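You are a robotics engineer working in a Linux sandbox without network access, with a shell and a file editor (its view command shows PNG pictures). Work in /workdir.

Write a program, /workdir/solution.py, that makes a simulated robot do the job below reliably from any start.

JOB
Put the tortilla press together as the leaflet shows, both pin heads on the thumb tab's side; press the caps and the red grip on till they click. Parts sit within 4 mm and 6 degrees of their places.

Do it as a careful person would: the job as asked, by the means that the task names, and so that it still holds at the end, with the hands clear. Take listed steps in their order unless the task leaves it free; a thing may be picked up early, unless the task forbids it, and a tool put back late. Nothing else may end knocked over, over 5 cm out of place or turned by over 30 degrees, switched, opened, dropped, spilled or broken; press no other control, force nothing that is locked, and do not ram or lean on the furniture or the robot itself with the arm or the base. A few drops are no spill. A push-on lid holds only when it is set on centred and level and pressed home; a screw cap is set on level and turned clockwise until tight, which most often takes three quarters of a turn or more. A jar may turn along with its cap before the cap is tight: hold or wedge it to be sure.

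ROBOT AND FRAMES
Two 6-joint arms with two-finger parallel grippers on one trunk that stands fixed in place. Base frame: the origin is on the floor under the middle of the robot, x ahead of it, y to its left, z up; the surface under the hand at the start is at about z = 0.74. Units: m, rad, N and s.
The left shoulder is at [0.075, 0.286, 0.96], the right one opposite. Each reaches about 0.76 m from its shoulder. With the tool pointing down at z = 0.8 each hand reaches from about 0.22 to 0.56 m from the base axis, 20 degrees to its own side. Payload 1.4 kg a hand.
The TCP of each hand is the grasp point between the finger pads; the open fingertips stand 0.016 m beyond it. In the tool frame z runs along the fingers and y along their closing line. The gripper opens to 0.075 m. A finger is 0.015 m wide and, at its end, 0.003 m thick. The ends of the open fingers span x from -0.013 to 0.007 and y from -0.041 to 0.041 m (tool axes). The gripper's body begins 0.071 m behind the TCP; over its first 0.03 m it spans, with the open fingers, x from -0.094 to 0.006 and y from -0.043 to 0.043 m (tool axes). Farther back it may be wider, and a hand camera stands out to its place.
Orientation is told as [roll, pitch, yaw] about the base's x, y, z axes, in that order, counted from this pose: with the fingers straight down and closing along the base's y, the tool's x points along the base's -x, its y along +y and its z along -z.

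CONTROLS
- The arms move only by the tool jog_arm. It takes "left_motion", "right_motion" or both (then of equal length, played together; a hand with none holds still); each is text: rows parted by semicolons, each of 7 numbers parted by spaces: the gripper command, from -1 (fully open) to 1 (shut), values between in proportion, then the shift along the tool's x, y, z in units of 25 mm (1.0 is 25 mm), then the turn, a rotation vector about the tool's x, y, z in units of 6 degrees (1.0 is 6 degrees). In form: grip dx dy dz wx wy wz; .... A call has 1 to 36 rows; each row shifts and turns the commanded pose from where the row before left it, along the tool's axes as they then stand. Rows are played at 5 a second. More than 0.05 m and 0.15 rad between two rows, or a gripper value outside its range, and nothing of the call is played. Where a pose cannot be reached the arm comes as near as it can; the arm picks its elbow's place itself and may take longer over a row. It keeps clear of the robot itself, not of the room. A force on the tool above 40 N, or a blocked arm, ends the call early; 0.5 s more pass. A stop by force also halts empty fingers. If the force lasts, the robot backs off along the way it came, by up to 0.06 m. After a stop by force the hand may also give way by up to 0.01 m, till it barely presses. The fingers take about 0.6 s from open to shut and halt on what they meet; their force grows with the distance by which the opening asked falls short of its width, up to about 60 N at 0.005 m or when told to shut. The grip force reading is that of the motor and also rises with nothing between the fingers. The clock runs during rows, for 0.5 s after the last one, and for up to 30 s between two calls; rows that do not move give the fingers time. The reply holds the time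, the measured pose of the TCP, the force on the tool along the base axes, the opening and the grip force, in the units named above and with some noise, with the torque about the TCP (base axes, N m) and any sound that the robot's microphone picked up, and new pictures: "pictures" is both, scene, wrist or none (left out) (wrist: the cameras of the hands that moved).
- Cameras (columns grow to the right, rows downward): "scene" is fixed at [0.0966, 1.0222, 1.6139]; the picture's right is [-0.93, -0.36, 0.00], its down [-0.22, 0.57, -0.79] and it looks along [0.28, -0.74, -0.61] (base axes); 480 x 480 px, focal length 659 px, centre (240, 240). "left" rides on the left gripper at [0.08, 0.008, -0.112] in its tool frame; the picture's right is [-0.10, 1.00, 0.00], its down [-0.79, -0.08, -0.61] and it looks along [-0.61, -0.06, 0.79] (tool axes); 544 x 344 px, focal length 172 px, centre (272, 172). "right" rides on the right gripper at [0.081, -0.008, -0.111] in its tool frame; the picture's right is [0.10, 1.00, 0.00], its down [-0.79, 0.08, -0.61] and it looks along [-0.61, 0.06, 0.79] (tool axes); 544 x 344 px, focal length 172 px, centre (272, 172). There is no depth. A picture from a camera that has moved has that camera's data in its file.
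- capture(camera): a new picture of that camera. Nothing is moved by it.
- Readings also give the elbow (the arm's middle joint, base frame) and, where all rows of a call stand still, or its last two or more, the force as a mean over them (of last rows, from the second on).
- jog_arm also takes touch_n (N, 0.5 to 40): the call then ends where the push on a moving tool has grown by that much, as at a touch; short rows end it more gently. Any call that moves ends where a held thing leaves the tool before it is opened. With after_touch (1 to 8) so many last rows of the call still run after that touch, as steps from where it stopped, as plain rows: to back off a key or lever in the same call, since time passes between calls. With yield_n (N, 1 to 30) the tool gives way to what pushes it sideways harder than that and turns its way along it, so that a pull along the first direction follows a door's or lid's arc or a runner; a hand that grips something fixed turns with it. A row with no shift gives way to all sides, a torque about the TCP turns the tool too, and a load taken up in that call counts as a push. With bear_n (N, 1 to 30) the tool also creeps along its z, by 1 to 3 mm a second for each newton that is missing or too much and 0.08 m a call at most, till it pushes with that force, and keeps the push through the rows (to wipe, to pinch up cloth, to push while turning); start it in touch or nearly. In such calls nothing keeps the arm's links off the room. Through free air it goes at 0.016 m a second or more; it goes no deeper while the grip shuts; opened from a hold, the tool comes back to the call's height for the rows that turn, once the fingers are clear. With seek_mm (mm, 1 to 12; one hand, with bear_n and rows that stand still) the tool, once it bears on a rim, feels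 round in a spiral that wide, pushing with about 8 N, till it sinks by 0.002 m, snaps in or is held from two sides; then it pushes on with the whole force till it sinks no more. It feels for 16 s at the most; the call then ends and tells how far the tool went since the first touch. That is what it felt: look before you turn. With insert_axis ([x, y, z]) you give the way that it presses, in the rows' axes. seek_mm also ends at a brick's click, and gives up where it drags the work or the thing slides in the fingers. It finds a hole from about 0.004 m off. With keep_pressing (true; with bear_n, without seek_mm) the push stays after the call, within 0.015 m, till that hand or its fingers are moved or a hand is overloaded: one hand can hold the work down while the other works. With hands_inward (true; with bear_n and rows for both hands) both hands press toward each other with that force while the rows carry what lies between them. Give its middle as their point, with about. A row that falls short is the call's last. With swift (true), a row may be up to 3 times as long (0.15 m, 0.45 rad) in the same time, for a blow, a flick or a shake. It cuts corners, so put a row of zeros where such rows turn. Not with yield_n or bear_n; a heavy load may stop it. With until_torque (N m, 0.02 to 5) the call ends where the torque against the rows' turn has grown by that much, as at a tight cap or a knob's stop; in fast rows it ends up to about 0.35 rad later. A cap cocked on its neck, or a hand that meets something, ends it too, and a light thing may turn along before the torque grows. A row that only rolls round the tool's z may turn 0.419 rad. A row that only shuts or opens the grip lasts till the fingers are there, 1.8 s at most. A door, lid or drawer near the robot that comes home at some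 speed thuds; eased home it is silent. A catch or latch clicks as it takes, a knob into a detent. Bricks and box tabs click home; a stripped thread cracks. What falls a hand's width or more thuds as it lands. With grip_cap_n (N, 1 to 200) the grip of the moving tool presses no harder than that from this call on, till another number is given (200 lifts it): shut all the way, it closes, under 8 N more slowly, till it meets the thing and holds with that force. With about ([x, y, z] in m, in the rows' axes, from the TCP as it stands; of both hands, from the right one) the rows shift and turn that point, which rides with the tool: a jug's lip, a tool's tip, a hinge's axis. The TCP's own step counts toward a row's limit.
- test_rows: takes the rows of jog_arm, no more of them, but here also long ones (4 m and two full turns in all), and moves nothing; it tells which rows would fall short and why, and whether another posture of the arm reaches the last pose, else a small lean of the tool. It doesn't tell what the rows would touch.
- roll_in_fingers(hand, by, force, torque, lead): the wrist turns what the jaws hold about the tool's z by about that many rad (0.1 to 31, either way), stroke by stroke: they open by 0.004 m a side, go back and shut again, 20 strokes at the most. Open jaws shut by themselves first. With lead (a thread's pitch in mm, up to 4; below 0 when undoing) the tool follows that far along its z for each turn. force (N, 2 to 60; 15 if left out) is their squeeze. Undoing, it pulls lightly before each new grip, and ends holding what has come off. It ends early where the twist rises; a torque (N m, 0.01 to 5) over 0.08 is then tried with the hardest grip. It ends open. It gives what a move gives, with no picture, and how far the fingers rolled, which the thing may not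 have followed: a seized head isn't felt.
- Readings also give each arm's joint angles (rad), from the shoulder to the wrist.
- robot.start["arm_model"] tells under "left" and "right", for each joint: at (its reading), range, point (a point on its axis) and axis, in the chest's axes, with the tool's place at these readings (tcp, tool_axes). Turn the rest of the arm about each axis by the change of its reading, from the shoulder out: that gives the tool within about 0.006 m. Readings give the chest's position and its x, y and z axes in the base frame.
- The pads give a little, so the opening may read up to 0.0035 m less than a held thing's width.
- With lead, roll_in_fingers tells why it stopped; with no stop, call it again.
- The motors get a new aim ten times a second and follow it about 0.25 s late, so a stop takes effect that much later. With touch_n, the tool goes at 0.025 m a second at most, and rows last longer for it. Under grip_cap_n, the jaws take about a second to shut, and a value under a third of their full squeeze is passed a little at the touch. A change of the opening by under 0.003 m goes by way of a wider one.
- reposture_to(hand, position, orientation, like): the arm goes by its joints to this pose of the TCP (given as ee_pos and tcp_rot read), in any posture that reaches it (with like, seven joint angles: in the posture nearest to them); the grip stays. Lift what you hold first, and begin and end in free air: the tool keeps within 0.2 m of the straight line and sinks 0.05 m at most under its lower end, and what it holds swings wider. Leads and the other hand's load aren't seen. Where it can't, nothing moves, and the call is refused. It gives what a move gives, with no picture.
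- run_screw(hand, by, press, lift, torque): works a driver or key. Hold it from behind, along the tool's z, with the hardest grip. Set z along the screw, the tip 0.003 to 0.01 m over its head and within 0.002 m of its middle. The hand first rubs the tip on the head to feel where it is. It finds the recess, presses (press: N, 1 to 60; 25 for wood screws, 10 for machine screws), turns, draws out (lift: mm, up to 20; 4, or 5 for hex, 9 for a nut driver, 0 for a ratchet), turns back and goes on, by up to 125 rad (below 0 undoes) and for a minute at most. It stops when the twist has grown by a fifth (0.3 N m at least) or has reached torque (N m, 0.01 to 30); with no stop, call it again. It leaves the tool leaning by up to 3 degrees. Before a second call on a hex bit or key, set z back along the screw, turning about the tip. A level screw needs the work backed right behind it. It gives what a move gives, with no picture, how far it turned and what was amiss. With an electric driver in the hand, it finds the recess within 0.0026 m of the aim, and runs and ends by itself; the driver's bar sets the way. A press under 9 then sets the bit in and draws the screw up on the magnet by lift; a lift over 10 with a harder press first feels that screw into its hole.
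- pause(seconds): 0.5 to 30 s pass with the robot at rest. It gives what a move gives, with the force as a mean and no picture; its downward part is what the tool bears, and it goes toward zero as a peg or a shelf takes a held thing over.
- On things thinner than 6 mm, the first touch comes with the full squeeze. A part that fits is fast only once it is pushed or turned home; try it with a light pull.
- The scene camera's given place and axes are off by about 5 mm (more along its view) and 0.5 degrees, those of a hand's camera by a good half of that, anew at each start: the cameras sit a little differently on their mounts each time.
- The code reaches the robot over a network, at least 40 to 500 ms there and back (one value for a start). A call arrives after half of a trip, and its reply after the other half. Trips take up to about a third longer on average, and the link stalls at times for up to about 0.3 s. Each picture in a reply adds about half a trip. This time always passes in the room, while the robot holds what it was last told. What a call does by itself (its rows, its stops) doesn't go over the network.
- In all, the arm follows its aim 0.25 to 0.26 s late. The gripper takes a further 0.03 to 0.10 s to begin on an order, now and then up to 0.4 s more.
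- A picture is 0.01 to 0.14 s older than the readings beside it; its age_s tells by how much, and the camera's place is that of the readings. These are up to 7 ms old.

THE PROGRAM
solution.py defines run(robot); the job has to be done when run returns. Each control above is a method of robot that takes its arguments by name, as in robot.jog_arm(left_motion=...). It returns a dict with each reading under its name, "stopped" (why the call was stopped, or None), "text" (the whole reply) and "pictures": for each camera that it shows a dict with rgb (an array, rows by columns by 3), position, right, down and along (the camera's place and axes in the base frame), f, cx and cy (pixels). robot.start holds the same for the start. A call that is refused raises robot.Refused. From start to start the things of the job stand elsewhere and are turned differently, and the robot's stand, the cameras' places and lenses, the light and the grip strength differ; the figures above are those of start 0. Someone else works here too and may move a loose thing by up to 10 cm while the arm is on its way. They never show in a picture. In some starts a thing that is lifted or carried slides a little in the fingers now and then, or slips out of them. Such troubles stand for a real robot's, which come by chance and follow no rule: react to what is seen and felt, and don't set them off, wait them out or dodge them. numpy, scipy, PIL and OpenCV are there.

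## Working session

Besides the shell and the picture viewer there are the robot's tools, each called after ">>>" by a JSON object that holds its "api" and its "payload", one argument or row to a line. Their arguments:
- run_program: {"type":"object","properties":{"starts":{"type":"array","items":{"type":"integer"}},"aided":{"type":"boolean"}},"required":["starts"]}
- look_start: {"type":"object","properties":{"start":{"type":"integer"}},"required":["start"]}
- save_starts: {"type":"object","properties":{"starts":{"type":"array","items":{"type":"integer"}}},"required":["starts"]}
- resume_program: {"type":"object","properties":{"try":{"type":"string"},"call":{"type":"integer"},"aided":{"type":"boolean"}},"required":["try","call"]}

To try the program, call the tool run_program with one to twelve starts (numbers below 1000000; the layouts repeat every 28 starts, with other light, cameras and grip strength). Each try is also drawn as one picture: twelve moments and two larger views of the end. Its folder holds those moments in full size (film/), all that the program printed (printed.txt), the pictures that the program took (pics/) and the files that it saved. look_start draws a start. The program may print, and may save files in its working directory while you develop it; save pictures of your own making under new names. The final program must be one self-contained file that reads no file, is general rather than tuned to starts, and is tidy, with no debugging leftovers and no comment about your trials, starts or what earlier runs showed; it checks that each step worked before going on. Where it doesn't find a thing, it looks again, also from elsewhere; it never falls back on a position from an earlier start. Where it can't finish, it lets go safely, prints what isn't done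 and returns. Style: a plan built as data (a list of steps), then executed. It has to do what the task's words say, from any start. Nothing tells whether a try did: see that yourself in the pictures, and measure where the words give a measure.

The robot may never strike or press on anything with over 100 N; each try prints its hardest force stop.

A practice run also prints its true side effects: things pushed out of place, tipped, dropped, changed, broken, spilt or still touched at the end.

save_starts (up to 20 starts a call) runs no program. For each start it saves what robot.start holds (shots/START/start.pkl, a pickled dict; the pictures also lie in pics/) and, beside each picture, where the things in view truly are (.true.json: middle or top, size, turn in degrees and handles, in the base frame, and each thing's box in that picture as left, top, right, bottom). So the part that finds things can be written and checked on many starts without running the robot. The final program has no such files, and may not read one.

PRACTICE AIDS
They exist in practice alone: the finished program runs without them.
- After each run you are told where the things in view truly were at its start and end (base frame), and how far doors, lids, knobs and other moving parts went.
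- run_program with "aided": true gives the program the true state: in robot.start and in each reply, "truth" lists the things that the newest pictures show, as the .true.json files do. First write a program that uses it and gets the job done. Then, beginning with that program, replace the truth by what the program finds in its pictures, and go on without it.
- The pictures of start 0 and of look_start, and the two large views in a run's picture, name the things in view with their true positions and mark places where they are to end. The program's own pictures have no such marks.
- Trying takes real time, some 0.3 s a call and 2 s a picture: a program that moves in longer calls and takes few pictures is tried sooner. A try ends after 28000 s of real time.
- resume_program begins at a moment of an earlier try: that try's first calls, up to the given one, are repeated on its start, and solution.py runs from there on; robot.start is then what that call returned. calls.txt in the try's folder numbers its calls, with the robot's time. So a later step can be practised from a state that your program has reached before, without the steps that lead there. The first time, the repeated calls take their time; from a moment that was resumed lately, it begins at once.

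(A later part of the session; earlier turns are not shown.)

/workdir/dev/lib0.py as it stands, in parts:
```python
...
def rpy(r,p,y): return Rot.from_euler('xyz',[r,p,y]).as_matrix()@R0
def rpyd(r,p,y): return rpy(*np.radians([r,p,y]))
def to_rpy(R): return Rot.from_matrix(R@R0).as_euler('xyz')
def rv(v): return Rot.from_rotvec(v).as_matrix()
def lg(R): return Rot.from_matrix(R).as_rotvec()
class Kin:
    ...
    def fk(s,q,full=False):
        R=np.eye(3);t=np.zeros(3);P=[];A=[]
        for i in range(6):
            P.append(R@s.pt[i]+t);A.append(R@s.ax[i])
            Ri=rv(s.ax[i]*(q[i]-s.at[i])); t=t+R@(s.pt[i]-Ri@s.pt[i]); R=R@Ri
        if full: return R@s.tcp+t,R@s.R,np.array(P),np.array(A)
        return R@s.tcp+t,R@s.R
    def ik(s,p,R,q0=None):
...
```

>>> {"api": "run_program", "payload": {
  "starts": [1],
  "aided": true
}}

```text
start 1: the program ran to its end; ended at 30 s after 14 calls; force stops 0; side effects: none; picture: runs/004_start1/film.png
truly, at the start (base frame, m): press base middle [0.503, 0.013, 0.775], turned -85.0 degrees; press lid middle [0.539, 0.321, 0.769], turned -87.0 degrees; press lever middle [0.536, 0.198, 0.767], turned -87.0 degrees; brass pin middle [0.45, -0.209, 0.757], turned -180.0 degrees; brass pin middle [0.505, -0.209, 0.757], turned -180.0 degrees; lever grip middle [0.612, -0.205, 0.759], turned -180.0 degrees; pin cap middle [0.559, -0.162, 0.757], turned 180.0 degrees; pin cap middle [0.559, -0.222, 0.757], turned 180.0 degrees; lid board middle [0.532, 0.283, 0.748], turned -87.0 degrees; pin board middle [0.525, -0.205, 0.746], turned -90.0 degrees
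truly, at the end (base frame, m): press base middle [0.503, 0.013, 0.775], turned -85.0 degrees; press lid middle [0.539, 0.321, 0.769], turned -87.0 degrees; press lever middle [0.536, 0.198, 0.767], turned -87.0 degrees; brass pin middle [0.45, -0.209, 0.757], turned -180.0 degrees; brass pin middle [0.505, -0.209, 0.757], turned -180.0 degrees; lever grip middle [0.612, -0.205, 0.759], turned -180.0 degrees; pin cap middle [0.559, -0.162, 0.757], turned 180.0 degrees; pin cap middle [0.559, -0.222, 0.757], turned 180.0 degrees; pin board middle [0.525, -0.205, 0.746], turned -90.0 degrees; tortilla press leaflet middle [0.781, 0.108, 0.873], turned -89.0 degrees; lid board middle [0.532, 0.283, 0.748], turned -87.0 degrees
op_z': [0.747, 0.767]}, {'name': 'lid board', 'centre': [0.532, 0.283, 0.748], 'size': [0.26, 0.23, 0.016], 'yaw': -87.0, 'tilt': 0, 'foot_top_z': [0.74, 0.756]}, {'name': 'tortilla press leaflet', 'centre': [0.781, 0.108, 0.873], 'size': [0.42, 0.193, 0.265], 'yaw': -89.0, 'tilt': 0, 'foot_top_z': [0.74, 1.005]}, {'name': 'pin board', 'centre': [0.525, -0.205, 0.746], 'size': [0.15, 0.23, 0.013], 'yaw': -90.0, 'tilt': 0, 'foot_top_z': [0.74, 0.753]}]
left t 4.2 aim [0.5  0.15 0.98] err mm [-4.1  0.9  3.4] deg [-0.54  0.12 -0.48] F [-7.9, 3.1, -4.3] q [0.337, 0.625, 0.0, 0.984, 1.199, 1.672, 0.314] None
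left t 6.0 aim [0.68 0.1  0.98] err mm [-33.7  10.5  14.7] deg [-1.52  4.2   0.1 ] F [-1.1, 2.3, 1.5] q [0.358, 1.077, 0.0, 0.281, 1.011, 1.808, 0.274] None
left t 7.0 aim [0.68 0.   0.98] err mm [-33.  106.7   3.6] deg [-0.97  4.79 -0.1 ] F [-3.1, 2.1, -0.6] q [0.365, 1.093, 0.0, 0.293, 0.997, 1.815, 0.272] None
left t 8.7 aim [0.68 0.1  0.93] err mm [-45.3 110.7 -23.6] deg [0.65 8.59 1.36] F [4.9, -0.4, -1.0] q [0.19, 0.721, 0.0, 1.306, 0.319, 1.733, 0.138] None
left t 10.8 aim [0.58 0.25 0.9 ] err mm [-42.6 108.1  -5.2] deg [0.3  6.23 1.15] F [0.1, -0.6, -2.9] q [-0.124, 0.628, 0.0, 1.346, 0.752, 1.534, -0.098] None
left t 12.4 aim [0.53 0.32 0.84] err mm [-44.9 103.5  14.5] deg [-0.53  4.1   0.44] F [-5.9, -2.0, -0.8] q [-0.271, 0.82, 0.0, 1.157, 1.068, 1.536, -0.26] None
left t 14.0 aim [0.53 0.2  0.84] err mm [-47.3 102.5   6.5] deg [-0.9   6.4  -1.32] F [6.4, 0.9, 0.1] q [-0.01, 0.782, 0.0, 1.264, 1.035, 1.552, -0.031] None
left t 16.8 aim [0.5  0.12 0.86] err mm [-40.5 108.1   8.9] deg [0.49 5.05 1.18] F [6.2, -0.3, 0.0] q [0.201, 0.661, 0.0, 1.37, 1.079, 1.433, -0.817] None
left t 19.7 aim [0.35 0.4  0.97] err mm [-33.6 105.   27.2] deg [-0.15  3.78 -0.68] F [-5.5, -3.0, -3.2] q [-0.581, 0.417, 0.0, 1.265, 1.517, 1.606, -0.592] None
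right t 22.5 aim [ 0.45 -0.22  0.86] err mm [-5.9  0.   3.7] deg [0.5  0.49 0.95] F [-5.8, -1.9, -0.3] q [0.194, 0.541, 0.0, 1.587, 0.85, 1.592, 0.176] None
right t 24.1 aim [ 0.56 -0.2   0.82] err mm [-5.7 -2.2  4.5] deg [0.38 0.58 0.36] F [-7.3, -1.8, 0.2] q [0.197, 0.871, 0.0, 1.197, 0.738, 1.628, 0.183] None
right t 27.6 aim [ 0.5  -0.2   0.82] err mm [4.6 1.  1.3] deg [ 1.08 -0.79 -1.28] F [2.6, 0.7, 1.2] q [0.304, 0.899, 0.0, 1.161, 1.063, 1.557, -1.07] None
right t 29.6 aim [ 0.45 -0.05  0.86] err mm [1.5 2.2 6.9] deg [ 1.4  -0.64  1.01] F [-7.1, -5.4, -1.2] q [0.634, 0.974, 0.0, 0.838, 1.307, 1.557, -0.78] None
```

```bash
cd /workdir; ls runs/004_start1 runs/004_start1/pics | head -60; head -c 1500 runs/004_start1/printed.txt; echo; cat runs/004_start1/calls.txt | cut -c1-200
cat > dev/mont.py <<'EOF'
import sys
from PIL import Image, ImageDraw
def mont(files,out='/tmp/a.png',scale=2,cols=2,crop=None):
    ims=[]
    for f in files:
        im=Image.open(f).convert('RGB') if isinstance(f,str) else Image.fromarray(f)
        if crop: im=im.crop(crop)
        im=im.resize((int(im.width*scale),int(im.height*scale)),Image.BICUBIC)
        if isinstance(f,str): ImageDraw.Draw(im).text((3,3),f.split('/')[-1],fill=(255,255,0))
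        ims.append(im)
    w=max(i.width for i in ims);h=max(i.height for i in ims);cols=min(cols,len(ims))
    W=Image.new('RGB',(w*cols,h*((len(ims)+cols-1)//cols)))
    for i,im in enumerate(ims): W.paste(im,(w*(i%cols),h*(i//cols)))
    W.save(out)
if __name__=='__main__':
    a=sys.argv[1:]; crop=None
    if a[0].startswith('crop='): crop=tuple(map(int,a.pop(0)[5:].split(',')))
    mont(a[2:],scale=float(a[0]),cols=int(a[1]),crop=crop)
EOF
python3 dev/mont.py 1 3 $(ls runs/004_start1/pics/*.png | tail -13)
```

```text
runs/004_start1:
calls.txt
film
film.png
log.pkl
pics
printed.txt
solution.py

runs/004_start1/pics:
000_left.json
000_left.png
000_right.json
000_right.png
000_scene.json
000_scene.png
001_left.json
001_left.png
002_left.json
002_left.png
003_left.json
003_left.png
005_left.json
005_left.png
006_left.json
006_left.png
007_left.json
007_left.png
008_left.json
008_left.png
010_left.json
010_left.png
011_left.json
011_left.png
012_left.json
012_left.png
014_right.json
014_right.png
015_right.json
015_right.png
016_right.json
016_right.png
018_right.json
018_right.png
['Refused', 'start']
left t 3.0 aim [0.5  0.15 0.98] err mm [-5.1  1.2  2.7] deg [-0.54  0.29 -0.6 ] F [-7.7, 3.1, -3.2] q [0.337, 0.621, 0.0, 0.991, 1.199, 1.67, 0.311] None
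time_s: 3.0
left_ee_pos: [0.4949, 0.1512, 0.9827]
left_tcp_rot: [-0.01, -0.344, -0.007]
left_ft_force: [-7.7, 3.1, -3.2]
left_torque: [-0.06, 0.0, -0.05]
left_finger_gap: 0.0751
left_grasp_force: 0.0
left_joint angles: [0.337, 0.621, 0.0, 0.991, 1.199, 1.67, 0.311]
left_elbow: [0.2223, 0.2414, 1.1754]
right_ee_pos: [0.2507, -0.4736, 0.965]
right_tcp_rot: [-0.002, 0.015, -0.009]
right_ft_force: [0.9, -0.5, -0.5]
right_torque: [0.02, -0.01, -0.04]
right_finger_gap: 0.075
right_grasp_force: 0.1
right_joint angles: [-0.632, 0.089, 0.0, 1.794, 1.269, 1.581, -0.623]
right_elbow: [0.0967, -0.3278, 1.2216]
left joints allow a turn about the tool's z of: [2.443, -1.745]
chest position: [-0.0, -0.0, 0.9598]
chest axes: [[1.0, 0.0, 0.0], [0.0, 1.0, 0.0], [0.0, 0.0, 1.0]] [{'name': 'press base', 'centre': [0.503, 0.013, 0.775], 'size': [0.16, 0.228, 0.071], 'yaw': -85.0, 'tilt': 0, 'foot_top_z': [0.74, 0.811]}, {'name': 'press lid', 'centre': [0.539, 0.321, 0.769], 'size': [0.166, 0.189, 0.026], 'yaw': -87.0, 'tilt': 0, 'foot_top_z': [0.756, 0.782]}, {'name': 'press lever', 'centre': [0.536, 0.198, 0.767], 'size': [0.041, 0.022, 0.207], 'yaw': -87.0, 'tilt': 90, 'foot_top_z': [0.756, 0.778]}, {'name': 'brass pin', 'centre': [0.45, -0.209, 0.757], 'size': [0.018, 0.018, 0.087], 'yaw': -180.0, 'tilt': 90, 'foot_top_z'
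1 3.0 s jog_arm
2 4.2 s jog_arm
3 6.0 s jog_arm
4 7.0 s jog_arm
5 8.7 s jog_arm
6 10.8 s jog_arm
7 12.4 s jog_arm
8 14.0 s jog_arm
9 16.8 s jog_arm
10 19.7 s jog_arm
11 22.5 s jog_arm
12 24.1 s jog_arm
13 27.6 s jog_arm
14 29.6 s jog_arm
```

View /tmp/a.png

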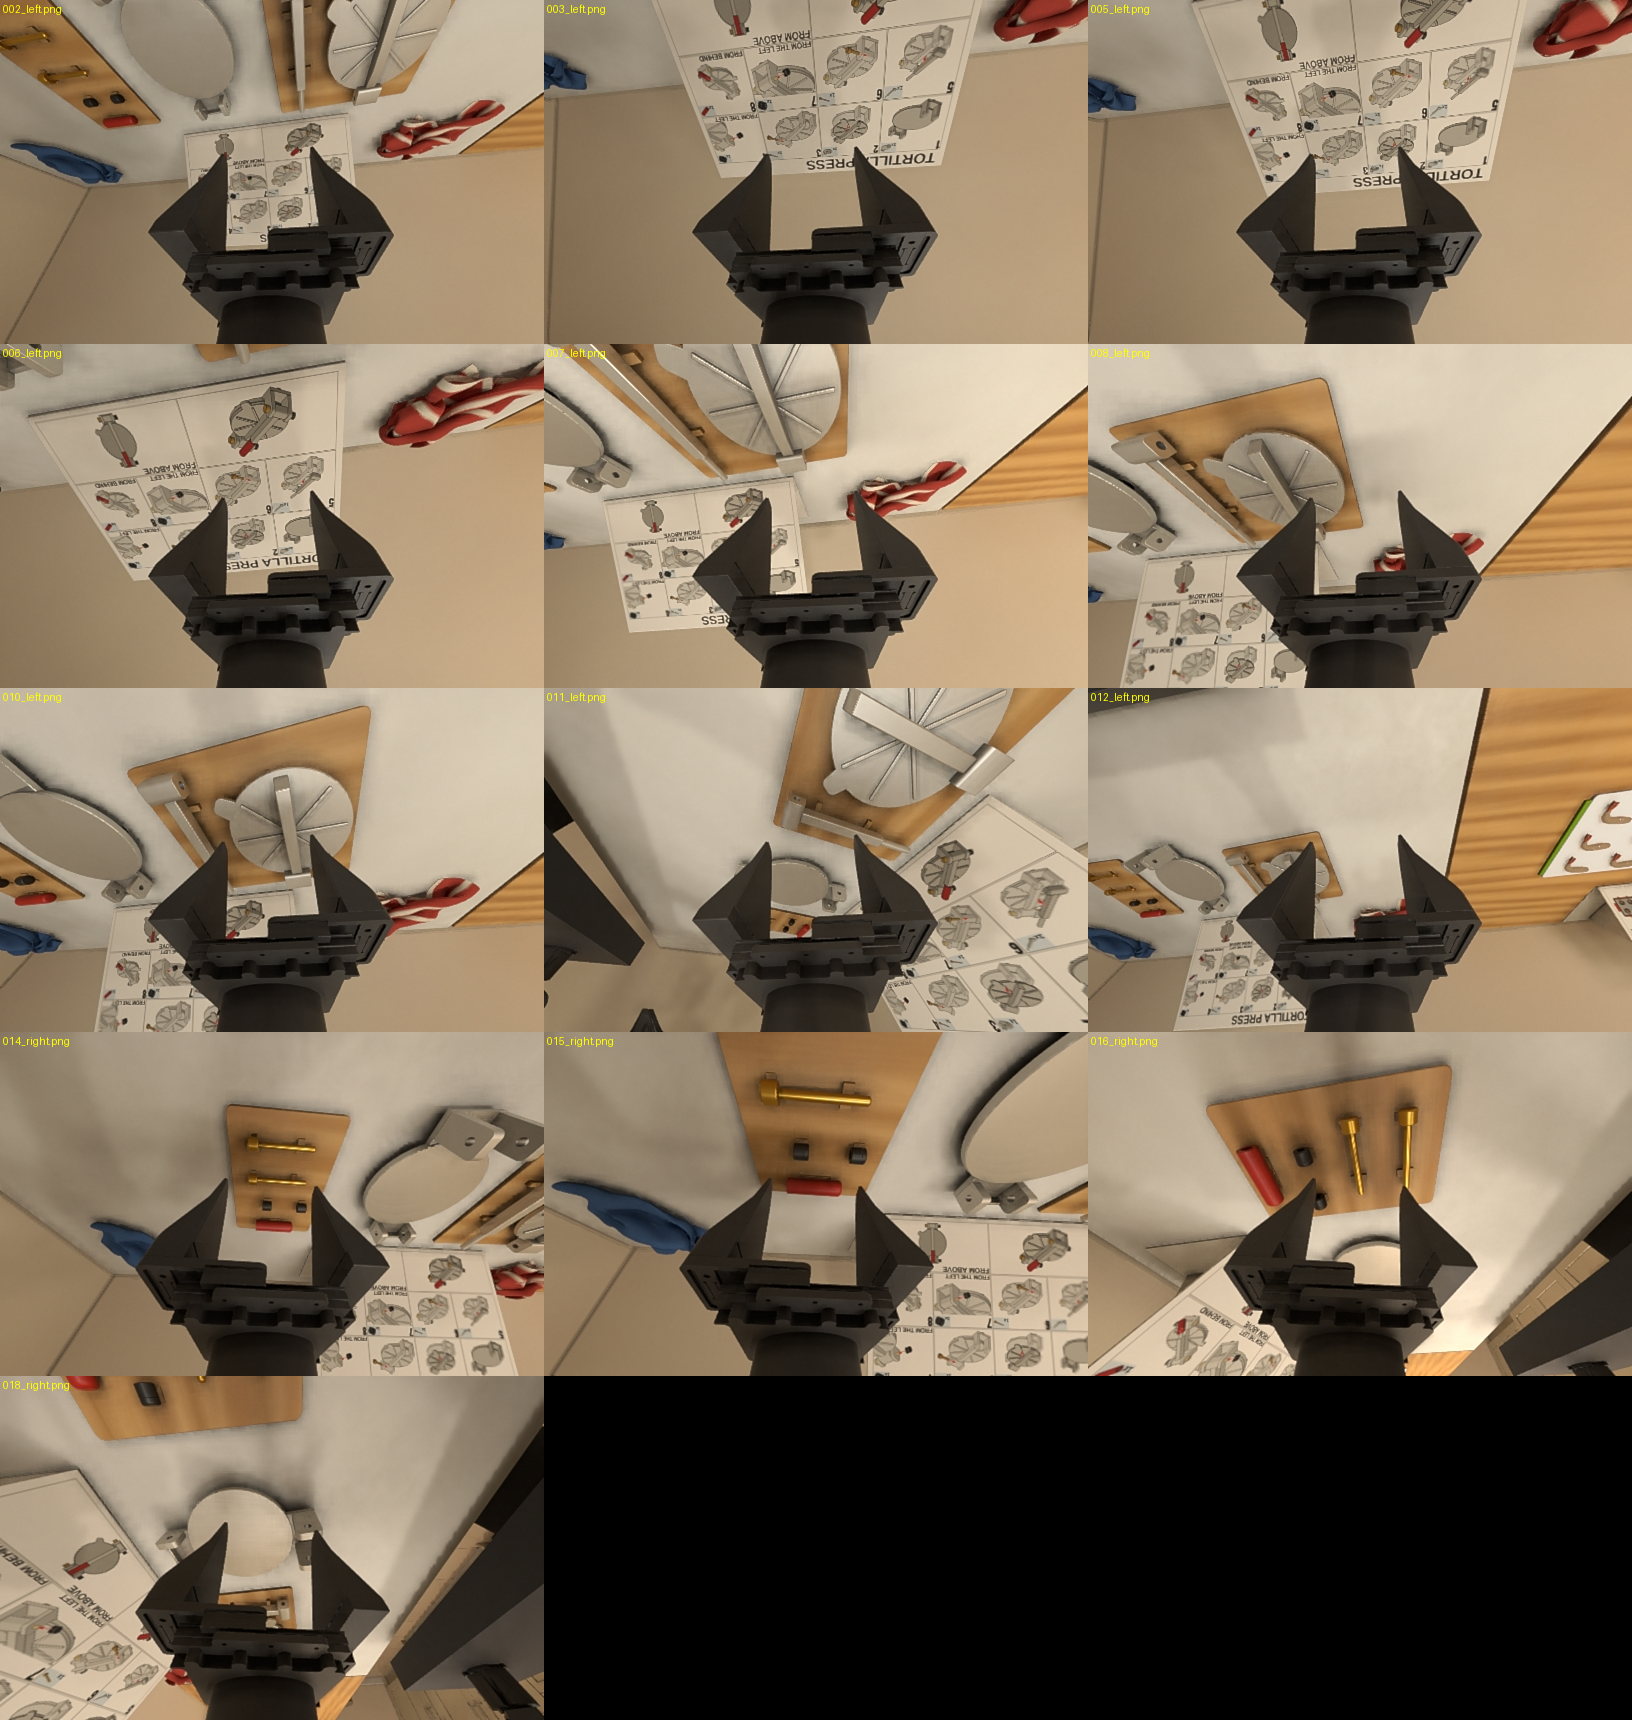

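```bash
cd /workdir; python3 -c "
from PIL import Image
a=Image.open('runs/004_start1/pics/003_left.png').crop((130,0,440,185)).rotate(180).resize((1550,925),Image.LANCZOS)
b=Image.open('runs/004_start1/pics/006_left.png').crop((40,20,350,160)).rotate(180).resize((1550,700),Image.LANCZOS)
W=Image.new('RGB',(1550,1625));W.paste(a,(0,0));W.paste(b,(0,925));W.save('/tmp/a.png')
"
```

```text
(no output)
```

View /tmp/a.png

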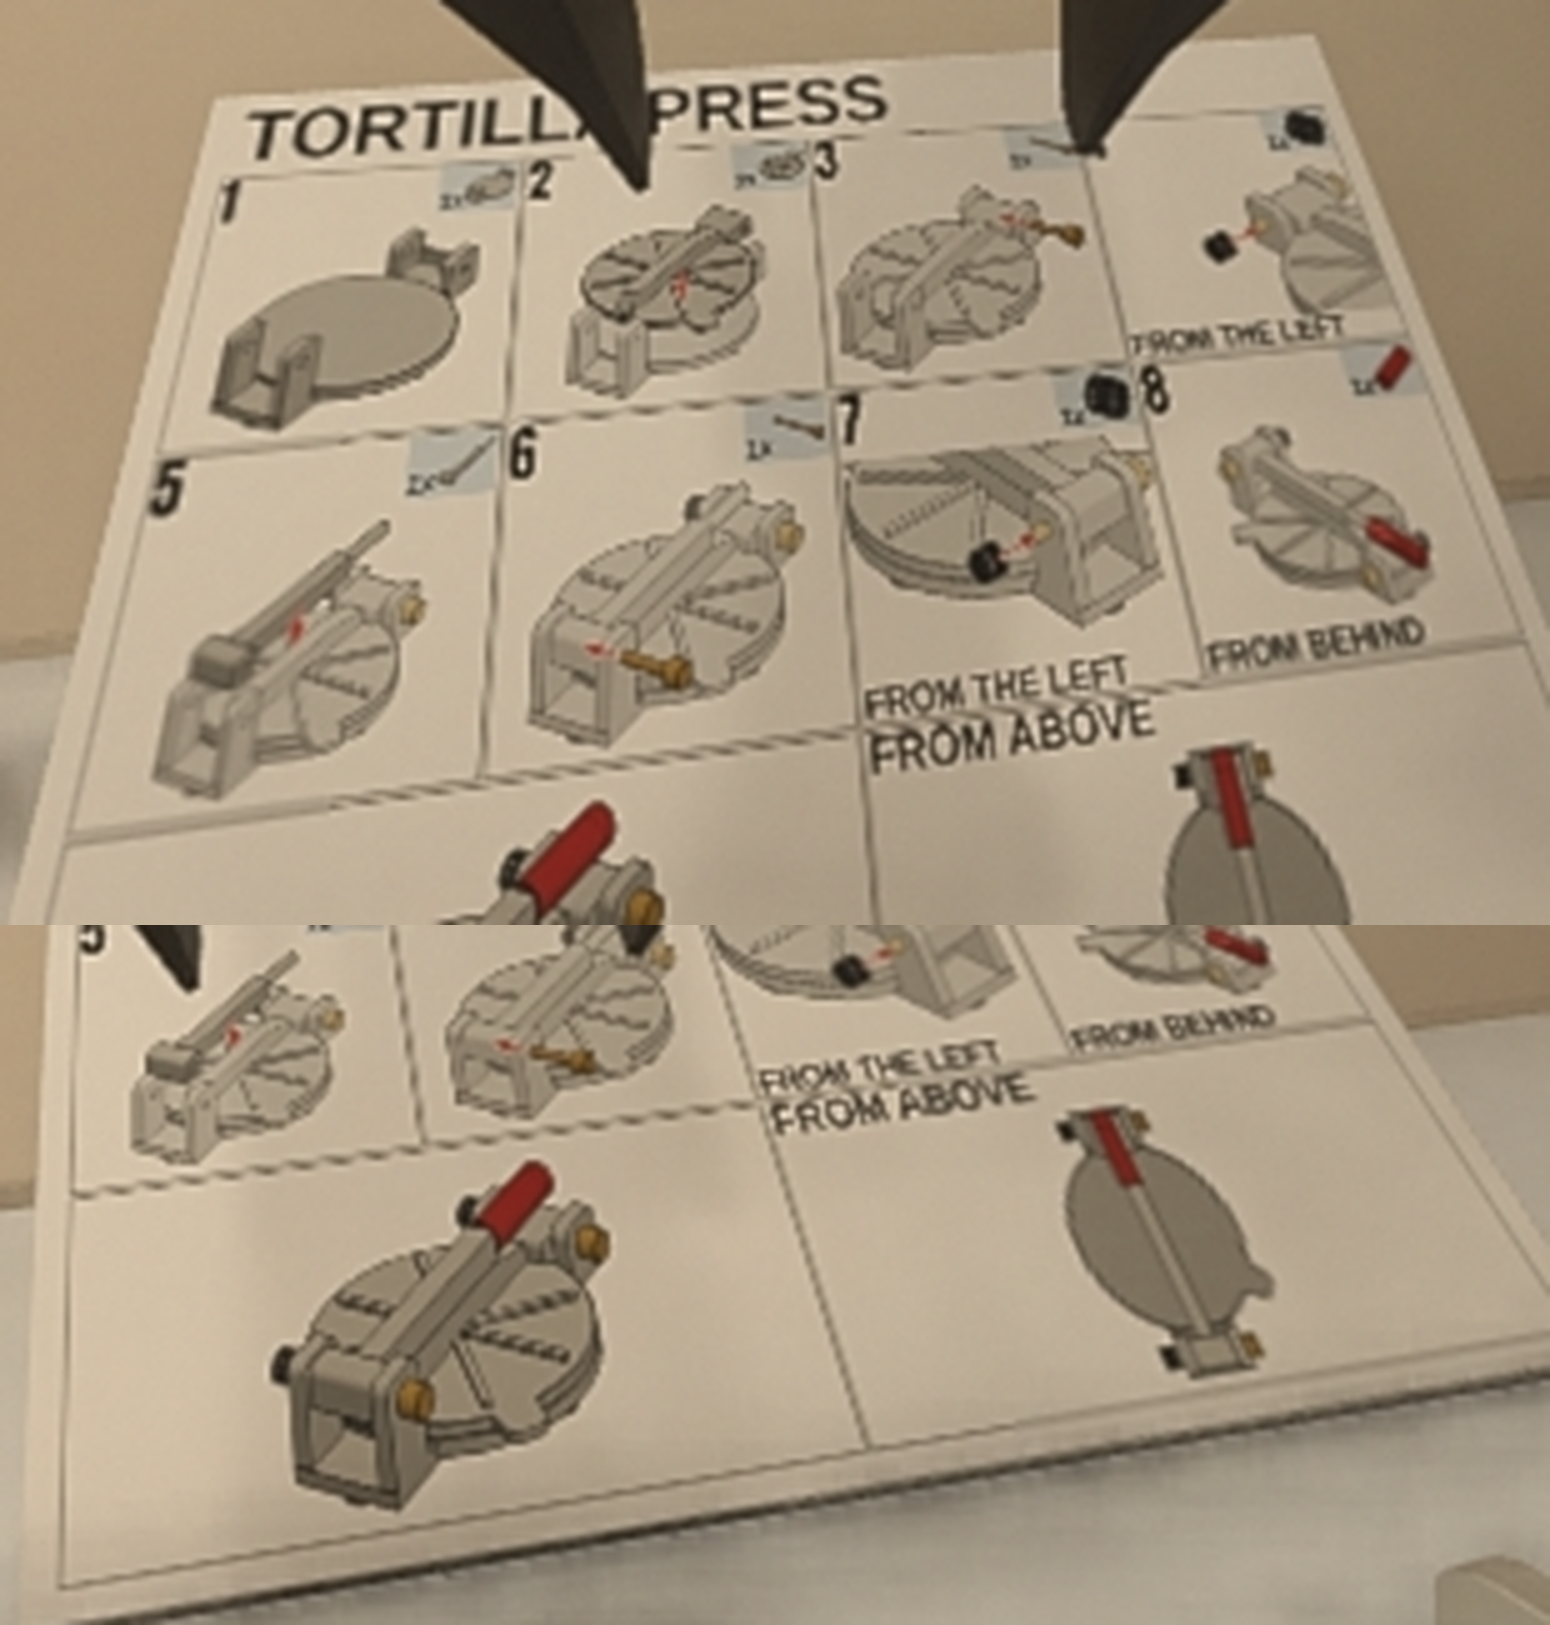

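```bash
cd /workdir; cat > dev/ex_arm.py <<'EOF'
class Arm:
    def __init__(s,robot,h):
        s.r=robot;s.h=h;s.upd(robot.start);s.cp=s.p.copy();s.cR=s.R.copy();s.g=-1
    def upd(s,o):
        s.o=o;s.p=np.array(o[s.h+'_ee_pos']);s.R=rpy(*o[s.h+'_tcp_rot'])
    def go(s,p,R,v=0.04,w=0.12,hold=1,frm='cmd',**kw):
        p=np.array(p,float)
        p0,Ra=(s.cp,s.cR) if frm=='cmd' else (s.p,s.R)
        r=lg(Ra.T@R);n=int(max(1,np.ceil(np.linalg.norm(p-p0)/v),np.ceil(np.linalg.norm(r)/w)))
        rows=[]
        for i in range(n):
            d=(Ra@rv(r*i/n)).T@(p-p0)/n
            rows.append([s.g,*(d/0.025),*np.degrees(r/n)/6])
        rows+=[[s.g,0,0,0,0,0,0]]*hold
        o=s.r.jog_arm(**{s.h+'_motion':';'.join(' '.join('%.4f'%x for x in row) for row in rows)},**kw)
        s.cp,s.cR=p,R;s.upd(o)
        print(s.h,'t',o['time_s'],'aim',p.round(4),'err mm',((s.p-p)*1000).round(1),'deg',np.degrees(lg(s.R@R.T)).round(2),'F',o[s.h+'_ft_force'],o['stopped'])
        return o
EOF
cat > dev/views.py <<'EOF'
import sys; sys.path.insert(0,'dev')
from lib0 import *
st=pickle.load(open('shots/1/start.pkl','rb'))
K={h:Kin(st,h) for h in ('left','right')}
for k in K.values(): k.rng[2,0]=0.45; k.rng[3]*=0.95; k.rng[5]*=0.95
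CAM={'left':(np.array([.08,.008,-.112]),np.array([[-.1,1,0],[-.79,-.08,-.61],[-.61,-.06,.79]])),'right':(np.array([.081,-.008,-.111]),np.array([[.1,1,0],[-.79,.08,-.61],[-.61,.06,.79]]))}
pts=np.array([[0,.041,.016],[0,-.041,.016],[-.094,.05,-.071],[-.094,-.05,-.071],[0,.05,-.071],[0,-.05,-.071],[.08,0,-.112]])
def floor(p):
    z=0.765
    if abs(p[1]-0.013)<0.11 and 0.36<p[0]<0.65: z=0.83
    if 0.14<p[1]<0.43 and 0.40<p[0]<0.67: z=0.80
    if -0.3<p[1]<-0.11 and 0.40<p[0]<0.67: z=0.787
    if -0.13<p[1]<0.35 and p[0]>0.66: z=0.76+(p[0]-0.66)*1.8
    return z
rng=np.random.default_rng(0)
def view(h,T,d):
    T=np.array(T);d=np.array(d,float);d/=np.linalg.norm(d);c,M=CAM[h];C=[]
    for i in range(4000):
        R=rpyd(rng.uniform(-60,60),rng.uniform(-70,40),rng.uniform(-150,150))
        dd=d+rng.normal(0,.1,3);dd/=np.linalg.norm(dd)
        v=M@R.T@(-dd)
        if v[2]<=0: continue
        u,w=v[:2]/v[2]*172
        if not(-120<w<-45 and abs(u)<150): continue
        for dist in np.arange(.07,.22,.01):
            p=T+dd*dist-R@c;P=p+pts@R.T
            if all(x[2]>floor(x)+(0.012 if j==6 else 0) for j,x in enumerate(P)): C.append((dist*v[2]+0.2*np.linalg.norm(dd-d),p,R,dist));break
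    C.sort(key=lambda x:x[0])
    for s,p,R,dist in C[:60]:
        q,e=K[h].ik(p,R)
        if e<1e-3: return (h,p.round(3).tolist(),np.degrees(to_rpy(R)).round(0).tolist()),dist
    return None,0
V=[('right',[.406,-.025,.79],[0,-1,.5]),('right',[.406,.005,.78],[-1,-.3,.7]),('right',[.406,.005,.78],[0,0,1]),('right',[.6,-.01,.77],[-.2,-1,.6]),('right',[.6,.02,.77],[-.6,-.3,1]),('right',[.5,-.06,.75],[0,-1,.3]),
('right',[.559,-.222,.757],[0,-1,.6]),('right',[.612,-.235,.757],[-.2,-1,.6]),('right',[.559,-.19,.757],[-1,0,1]),('right',[.45,-.2,.757],[0,0,1]),('right',[.45,-.2,.757],[-1,0,.4]),('right',[.559,-.162,.757],[-.5,1,1]),('right',[.612,-.17,.757],[-.5,1,1]),
('left',[.406,.035,.79],[0,1,.7]),('left',[.6,.04,.77],[-.3,1,1]),('left',[.6,.02,.77],[-.2,0,1]),('left',[.44,.195,.767],[-1,0,.5]),('left',[.44,.195,.767],[0,-1,.6]),('left',[.44,.195,.767],[0,0,1]),('left',[.61,.2,.767],[-.3,0,1]),('left',[.54,.2,.767],[0,-1,.7]),
('left',[.62,.33,.77],[0,1,.5]),('left',[.54,.32,.77],[0,1,.4]),('left',[.53,.32,.77],[0,0,1]),('left',[.61,.32,.77],[-.2,0,1]),('left',[.47,.3,.77],[-1,0,.5])]
out=[]
for v in V:
    r,d=view(*v);print(v,r,round(d,2))
    if r: out.append(r)
open('dev/viewlist.py','w').write('VIEWS='+repr(out)+'\n')
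EOF
python3 dev/views.py
cat > dev/ex2.py <<'EOF'
def run(robot):
    A={'left':Arm(robot,'left'),'right':Arm(robot,'right')};log=[];last='right'
    for h,p,r in VIEWS:
        a=A[h]
        if h!=last:
            A[last].go([0.3,-0.4,0.97],rpyd(0,0,0));last=h
        R=rpyd(*r);p=np.array(p)
        up=np.array([-0.04,0,0.09])
        a.go(a.cp+up,a.cR);a.go(p+up,R)
        log.append((h,a.go(p,R,hold=2,pictures='wrist')))
    pickle.dump(log,open('log.pkl','wb'))
EOF
cat dev/lib0.py dev/ex_arm.py dev/viewlist.py dev/ex2.py > solution.py
```

```text
('right', [0.406, -0.025, 0.79], [0, -1, 0.5]) ('right', [0.332, 0.018, 0.83], [36.0, -49.0, 92.0]) 0.08
('right', [0.406, 0.005, 0.78], [-1, -0.3, 0.7]) ('right', [0.449, -0.052, 0.85], [-15.0, -54.0, -1.0]) 0.12
('right', [0.406, 0.005, 0.78], [0, 0, 1]) ('right', [0.328, 0.015, 0.79], [12.0, 10.0, 145.0]) 0.13
('right', [0.6, -0.01, 0.77], [-0.2, -1, 0.6]) ('right', [0.649, -0.003, 0.856], [-38.0, -56.0, 82.0]) 0.13
('right', [0.6, 0.02, 0.77], [-0.6, -0.3, 1]) ('right', [0.662, 0.03, 0.839], [59.0, -7.0, -30.0]) 0.13
('right', [0.5, -0.06, 0.75], [0, -1, 0.3]) ('right', [0.532, -0.08, 0.845], [-28.0, -68.0, 97.0]) 0.16
('right', [0.559, -0.222, 0.757], [0, -1, 0.6]) ('right', [0.538, -0.154, 0.802], [6.0, -54.0, 91.0]) 0.08
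('right', [0.612, -0.235, 0.757], [-0.2, -1, 0.6]) ('right', [0.689, -0.196, 0.804], [-17.0, -54.0, 59.0]) 0.08
('right', [0.559, -0.19, 0.757], [-1, 0, 1]) ('right', [0.615, -0.229, 0.821], [-37.0, -41.0, 8.0]) 0.11
('right', [0.45, -0.2, 0.757], [0, 0, 1]) ('right', [0.534, -0.259, 0.83], [35.0, 9.0, -77.0]) 0.17
('right', [0.45, -0.2, 0.757], [-1, 0, 0.4]) ('right', [0.512, -0.239, 0.818], [-43.0, -64.0, 14.0]) 0.07
('right', [0.559, -0.162, 0.757], [-0.5, 1, 1]) ('right', [0.632, -0.161, 0.824], [42.0, -36.0, -71.0]) 0.12
('right', [0.612, -0.17, 0.757], [-0.5, 1, 1]) ('right', [0.701, -0.201, 0.796], [37.0, -42.0, -66.0]) 0.07
('left', [0.406, 0.035, 0.79], [0, 1, 0.7]) ('left', [0.327, 0.009, 0.784], [6.0, -28.0, -130.0]) 0.09
('left', [0.6, 0.04, 0.77], [-0.3, 1, 1]) ('left', [0.632, 0.014, 0.866], [53.0, -43.0, -103.0]) 0.14
('left', [0.6, 0.02, 0.77], [-0.2, 0, 1]) ('left', [0.671, 0.06, 0.828], [-49.0, 7.0, 72.0]) 0.14
('left', [0.44, 0.195, 0.767], [-1, 0, 0.5]) ('left', [0.503, 0.243, 0.821], [25.0, -63.0, 6.0]) 0.07
('left', [0.44, 0.195, 0.767], [0, -1, 0.6]) ('left', [0.497, 0.251, 0.829], [-56.0, -53.0, 108.0]) 0.07
('left', [0.44, 0.195, 0.767], [0, 0, 1]) ('left', [0.358, 0.173, 0.799], [-23.0, 7.0, -125.0]) 0.14
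('left', [0.61, 0.2, 0.767], [-0.3, 0, 1]) ('left', [0.675, 0.153, 0.825], [51.0, -10.0, -64.0]) 0.13
('left', [0.54, 0.2, 0.767], [0, -1, 0.7]) ('left', [0.599, 0.206, 0.848], [-42.0, -48.0, 102.0]) 0.14
('left', [0.62, 0.33, 0.77], [0, 1, 0.5]) ('left', [0.668, 0.303, 0.842], [59.0, -51.0, -109.0]) 0.11
('left', [0.54, 0.32, 0.77], [0, 1, 0.4]) ('left', [0.604, 0.321, 0.841], [46.0, -57.0, -95.0]) 0.13
('left', [0.53, 0.32, 0.77], [0, 0, 1]) ('left', [0.554, 0.415, 0.842], [-36.0, 10.0, 122.0]) 0.17
('left', [0.61, 0.32, 0.77], [-0.2, 0, 1]) ('left', [0.681, 0.288, 0.843], [51.0, -4.0, -65.0]) 0.15
('left', [0.47, 0.3, 0.77], [-1, 0, 0.5]) ('left', [0.526, 0.261, 0.829], [-51.0, -53.0, 25.0]) 0.08
```

```bash
cd /workdir; cat >> dev/ex_arm.py <<'EOF'
    def path(s,poses,hold=1,**kw):
        rows=[];p0,Ra=s.cp,s.cR
        for p,R in poses:
            rows.append([s.g,*(Ra.T@(p-p0)/0.025),*np.degrees(lg(Ra.T@R))/6]);p0,Ra=p,R
        rows+=[[s.g,0,0,0,0,0,0]]*hold
        for i in range(0,len(rows),36):
            o=s.r.jog_arm(**{s.h+'_motion':';'.join(' '.join('%.4f'%x for x in row) for row in rows[i:i+36])},**(kw if i+36>=len(rows) else {}))
        s.cp,s.cR=p,R;s.upd(o)
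        print(s.h,'t',o['time_s'],'aim',p.round(4),'err mm',((s.p-p)*1000).round(1),'deg',np.degrees(lg(s.R@R.T)).round(2),'F',o[s.h+'_ft_force'],o['stopped'])
        return o
    def goj(s,p,R,lift=0.09,**kw):
        K=Kin(s.r.start,s.h);q0,_=K.ik(s.cp,s.cR,np.array(s.o[s.h+'_joint angles'])[K.idx]);q1,e=K.ik(np.array(p),R)
        n=8
        while True:
            Q=[q0+(q1-q0)*t+np.array([0,-lift*4,lift*1.0,0,0,0])*np.sin(np.pi*t)**0.7 for t in np.linspace(0,1-1e-9,n+1)]
            P=[K.fk(q) for q in Q]
            if all(np.linalg.norm(a[0]-b[0])<0.045 and np.linalg.norm(lg(a[1].T@b[1]))<0.13 for a,b in zip(P,P[1:])): break
            n+=2
        return s.path(P[1:],**kw)
EOF
cat > dev/ex2.py <<'EOF'
def run(robot):
    A={'left':Arm(robot,'left'),'right':Arm(robot,'right')};log=[];last='right'
    for h,p,r in VIEWS:
        a=A[h]
        if h!=last:
            A[last].goj([0.3,-0.4,0.97],rpyd(0,0,0));last=h
        R=rpyd(*r);p=np.array(p)
        log.append((h,a.goj(p+[0,0,0.008],R,hold=2,pictures='wrist')))
    pickle.dump(log,open('log.pkl','wb'))
EOF
cat dev/lib0.py dev/ex_arm.py dev/viewlist.py dev/ex2.py > solution.py
```

```text
(no output)
```

>>> {"api": "run_program", "payload": {
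  "starts": [1]
}}

```text
start 1: the program ran to its end; ended at 168 s after 28 calls; force stops 0; side effects: none; picture: runs/005_start1/film.png
truly, at the start (base frame, m): press base middle [0.503, 0.013, 0.775], turned -85.0 degrees; press lid middle [0.539, 0.321, 0.769], turned -87.0 degrees; press lever middle [0.536, 0.198, 0.767], turned -87.0 degrees; brass pin middle [0.45, -0.209, 0.757], turned -180.0 degrees; brass pin middle [0.505, -0.209, 0.757], turned -180.0 degrees; lever grip middle [0.612, -0.205, 0.759], turned -180.0 degrees; pin cap middle [0.559, -0.162, 0.757], turned 180.0 degrees; pin cap middle [0.559, -0.222, 0.757], turned 180.0 degrees; lid board middle [0.532, 0.283, 0.748], turned -87.0 degrees; pin board middle [0.525, -0.205, 0.746], turned -90.0 degrees
truly, at the end (base frame, m): press base middle [0.503, 0.013, 0.775], turned -85.0 degrees; press lid middle [0.539, 0.321, 0.769], turned -87.0 degrees; press lever middle [0.536, 0.198, 0.767], turned -87.0 degrees; brass pin middle [0.45, -0.209, 0.757], turned -180.0 degrees; brass pin middle [0.505, -0.209, 0.757], turned -180.0 degrees; lever grip middle [0.612, -0.205, 0.759], turned -180.0 degrees; pin cap middle [0.559, -0.162, 0.757], turned 180.0 degrees; pin cap middle [0.559, -0.222, 0.757], turned 180.0 degrees; lid board middle [0.532, 0.283, 0.748], turned -87.0 degrees; tortilla press leaflet middle [0.781, 0.108, 0.873], turned -89.0 degrees; pin board middle [0.525, -0.205, 0.746], turned -90.0 degrees; red dish towel middle [0.785, 0.522, 0.76], its own corners [[0.714, 0.489, 0.741], [0.841, 0.453, 0.742], [0.902, 0.598, 0.741], [0.692, 0.593, 0.742]], 30% lying open
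32.2 aim [0.662 0.03  0.847] err mm [0.  1.6 4.4] deg [-0.67 -1.19 -0.19] F [-8.0, -2.1, 0.1] None
right t 39.0 aim [ 0.532 -0.08   0.853] err mm [2.5 3.2 8.9] deg [-0.    0.12 -0.73] F [0.5, 0.9, 2.4] None
right t 44.0 aim [ 0.538 -0.154  0.81 ] err mm [-0.9  0.4  1.2] deg [-1.    0.07 -0.31] F [-7.9, 1.8, -0.2] None
right t 49.6 aim [ 0.689 -0.196  0.812] err mm [-5.1  3.7  2.2] deg [-0.3   0.68  1.12] F [-3.2, 0.2, 0.7] None
right t 55.7 aim [ 0.615 -0.229  0.829] err mm [-0.6 -1.8  2.1] deg [0.49 0.16 0.41] F [-3.9, -2.6, 0.3] None
right t 61.4 aim [ 0.534 -0.259  0.838] err mm [1.2 0.1 6.9] deg [-0.95 -0.75  0.43] F [0.1, 0.5, 2.0] None
right t 67.4 aim [ 0.512 -0.239  0.826] err mm [2.4 0.1 4.6] deg [ 1.12 -0.04  0.16] F [0.3, -0.2, 2.3] None
right t 72.7 aim [ 0.632 -0.161  0.832] err mm [-2.7  1.3  4.6] deg [-0.61 -0.65  0.2 ] F [-5.0, -0.8, 0.7] None
right t 79.1 aim [ 0.701 -0.201  0.804] err mm [-1.9  2.7  3.4] deg [ 0.4  -0.49 -0.26] F [-6.8, -0.1, 0.5] None
right t 86.2 aim [ 0.3  -0.4   0.97] err mm [ 5.3 -1.1  5.3] deg [-1.1  -1.48 -0.53] F [0.0, 1.8, 0.9] None
left t 92.1 aim [0.327 0.009 0.792] err mm [-0.6  5.4  1.5] deg [ 1.22 -0.3   0.8 ] F [-1.3, 1.7, 1.5] None
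left t 97.3 aim [0.632 0.014 0.874] err mm [-8.3 -2.1 -2.7] deg [ 0.88  1.14 -1.11] F [-5.2, 3.0, 1.7] None
left t 103.8 aim [0.671 0.06  0.836] err mm [-4.8 -4.5  3.4] deg [ 0.03 -0.3  -1.38] F [-6.1, 1.1, 0.6] None
left t 109.8 aim [0.503 0.243 0.829] err mm [ 1.7 -1.   2.1] deg [-0.89  0.1  -0.31] F [-0.4, 0.0, 1.0] None
left t 114.7 aim [0.497 0.251 0.837] err mm [-2.8  1.2 -1.3] deg [-0.4   0.32 -0.86] F [-3.5, 1.8, 1.5] None
left t 123.9 aim [0.358 0.173 0.807] err mm [2.8 3.  2.8] deg [ 0.18 -1.33  0.48] F [-3.5, 3.1, 1.0] None
left t 129.9 aim [0.675 0.153 0.833] err mm [-4.6 -5.1 -1. ] deg [ 0.09  1.36 -1.58] F [-6.0, 3.3, 0.0] None
left t 136.4 aim [0.599 0.206 0.856] err mm [ 4.6 -8.4  8.5] deg [-1.17 -0.79 -1.52] F [0.2, 0.0, 1.2] None
left t 142.0 aim [0.668 0.303 0.85 ] err mm [-2.9  0.   0.4] deg [0.04 1.04 0.96] F [-2.5, -0.9, 1.0] None
left t 147.6 aim [0.604 0.321 0.849] err mm [5.5 0.1 8.6] deg [ 1.19 -1.7   0.06] F [-0.5, -1.0, 1.3] None
left t 154.5 aim [0.554 0.415 0.85 ] err mm [ 0.5 -5.6  3.6] deg [ 0.13 -0.82 -1.37] F [-3.2, -1.3, 0.2] None
left t 162.2 aim [0.681 0.288 0.851] err mm [ 0.6 -1.5  3.4] deg [-1.14 -0.83 -0.29] F [-7.1, 1.5, 0.0] None
left t 167.9 aim [0.526 0.261 0.837] err mm [ 4.5 -0.5  3.8] deg [ 0.88 -0.6   0.32] F [0.5, 0.0, 2.4] None
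```

```bash
cd /workdir; ls runs/005_start1/pics/*.png | wc -l; python3 dev/mont.py crop=72,0,472,190 1.6 3 $(ls runs/005_start1/pics/*_right.png | tail -13)
```

```text
29
```

View /tmp/a.png

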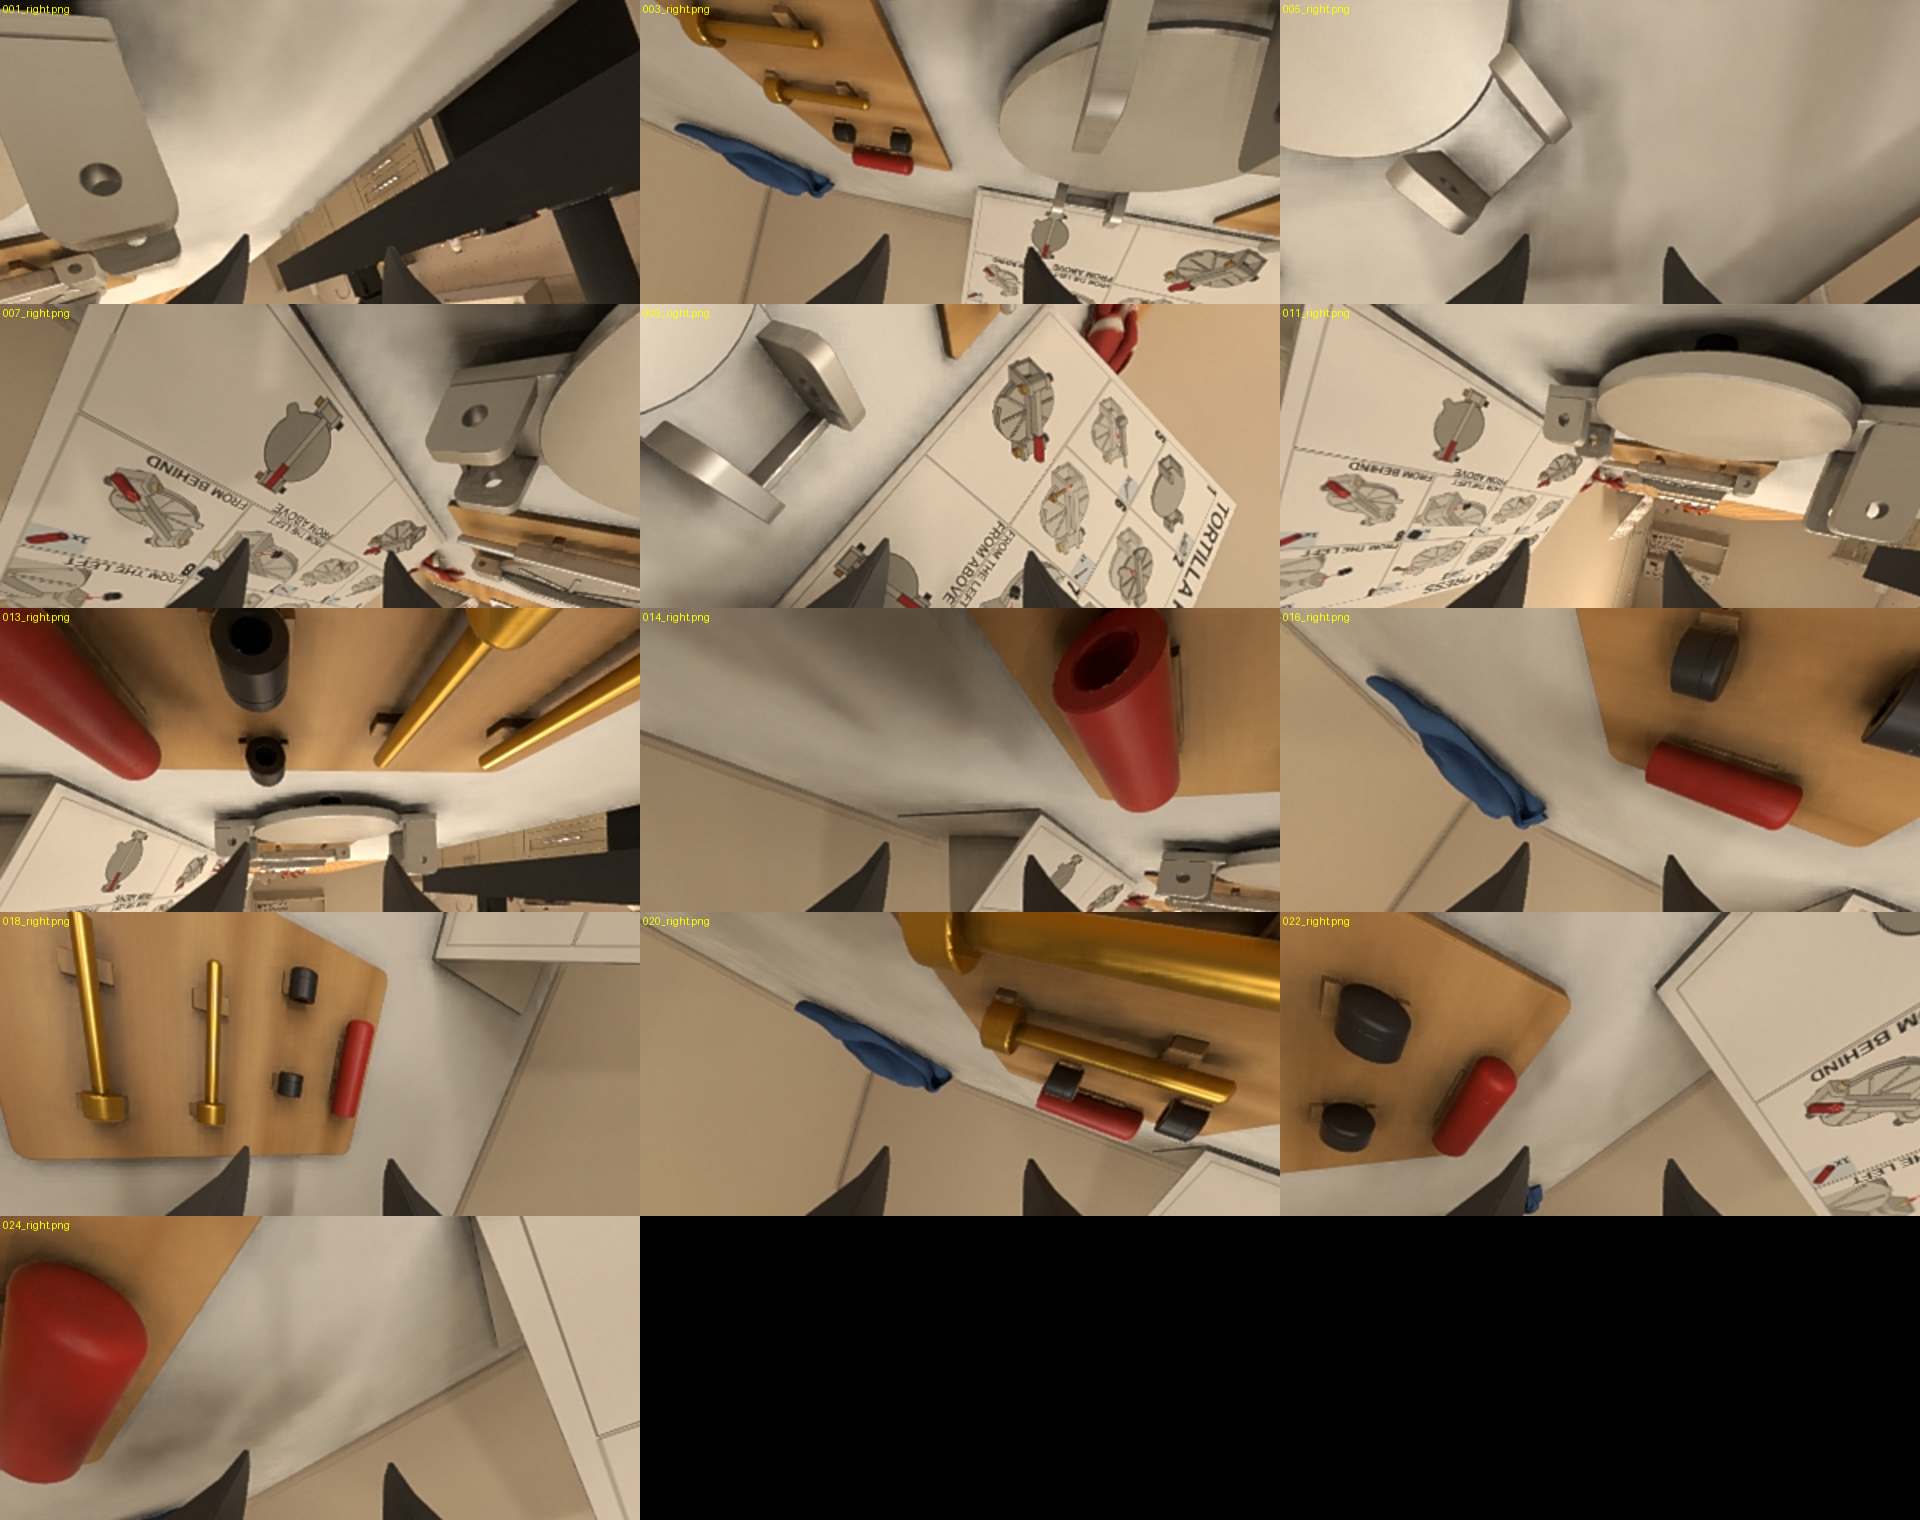

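```bash
cd /workdir; python3 dev/mont.py crop=72,0,472,190 1.6 3 $(ls runs/005_start1/pics/*_left.png | tail -13)
```

```text
(no output)
```

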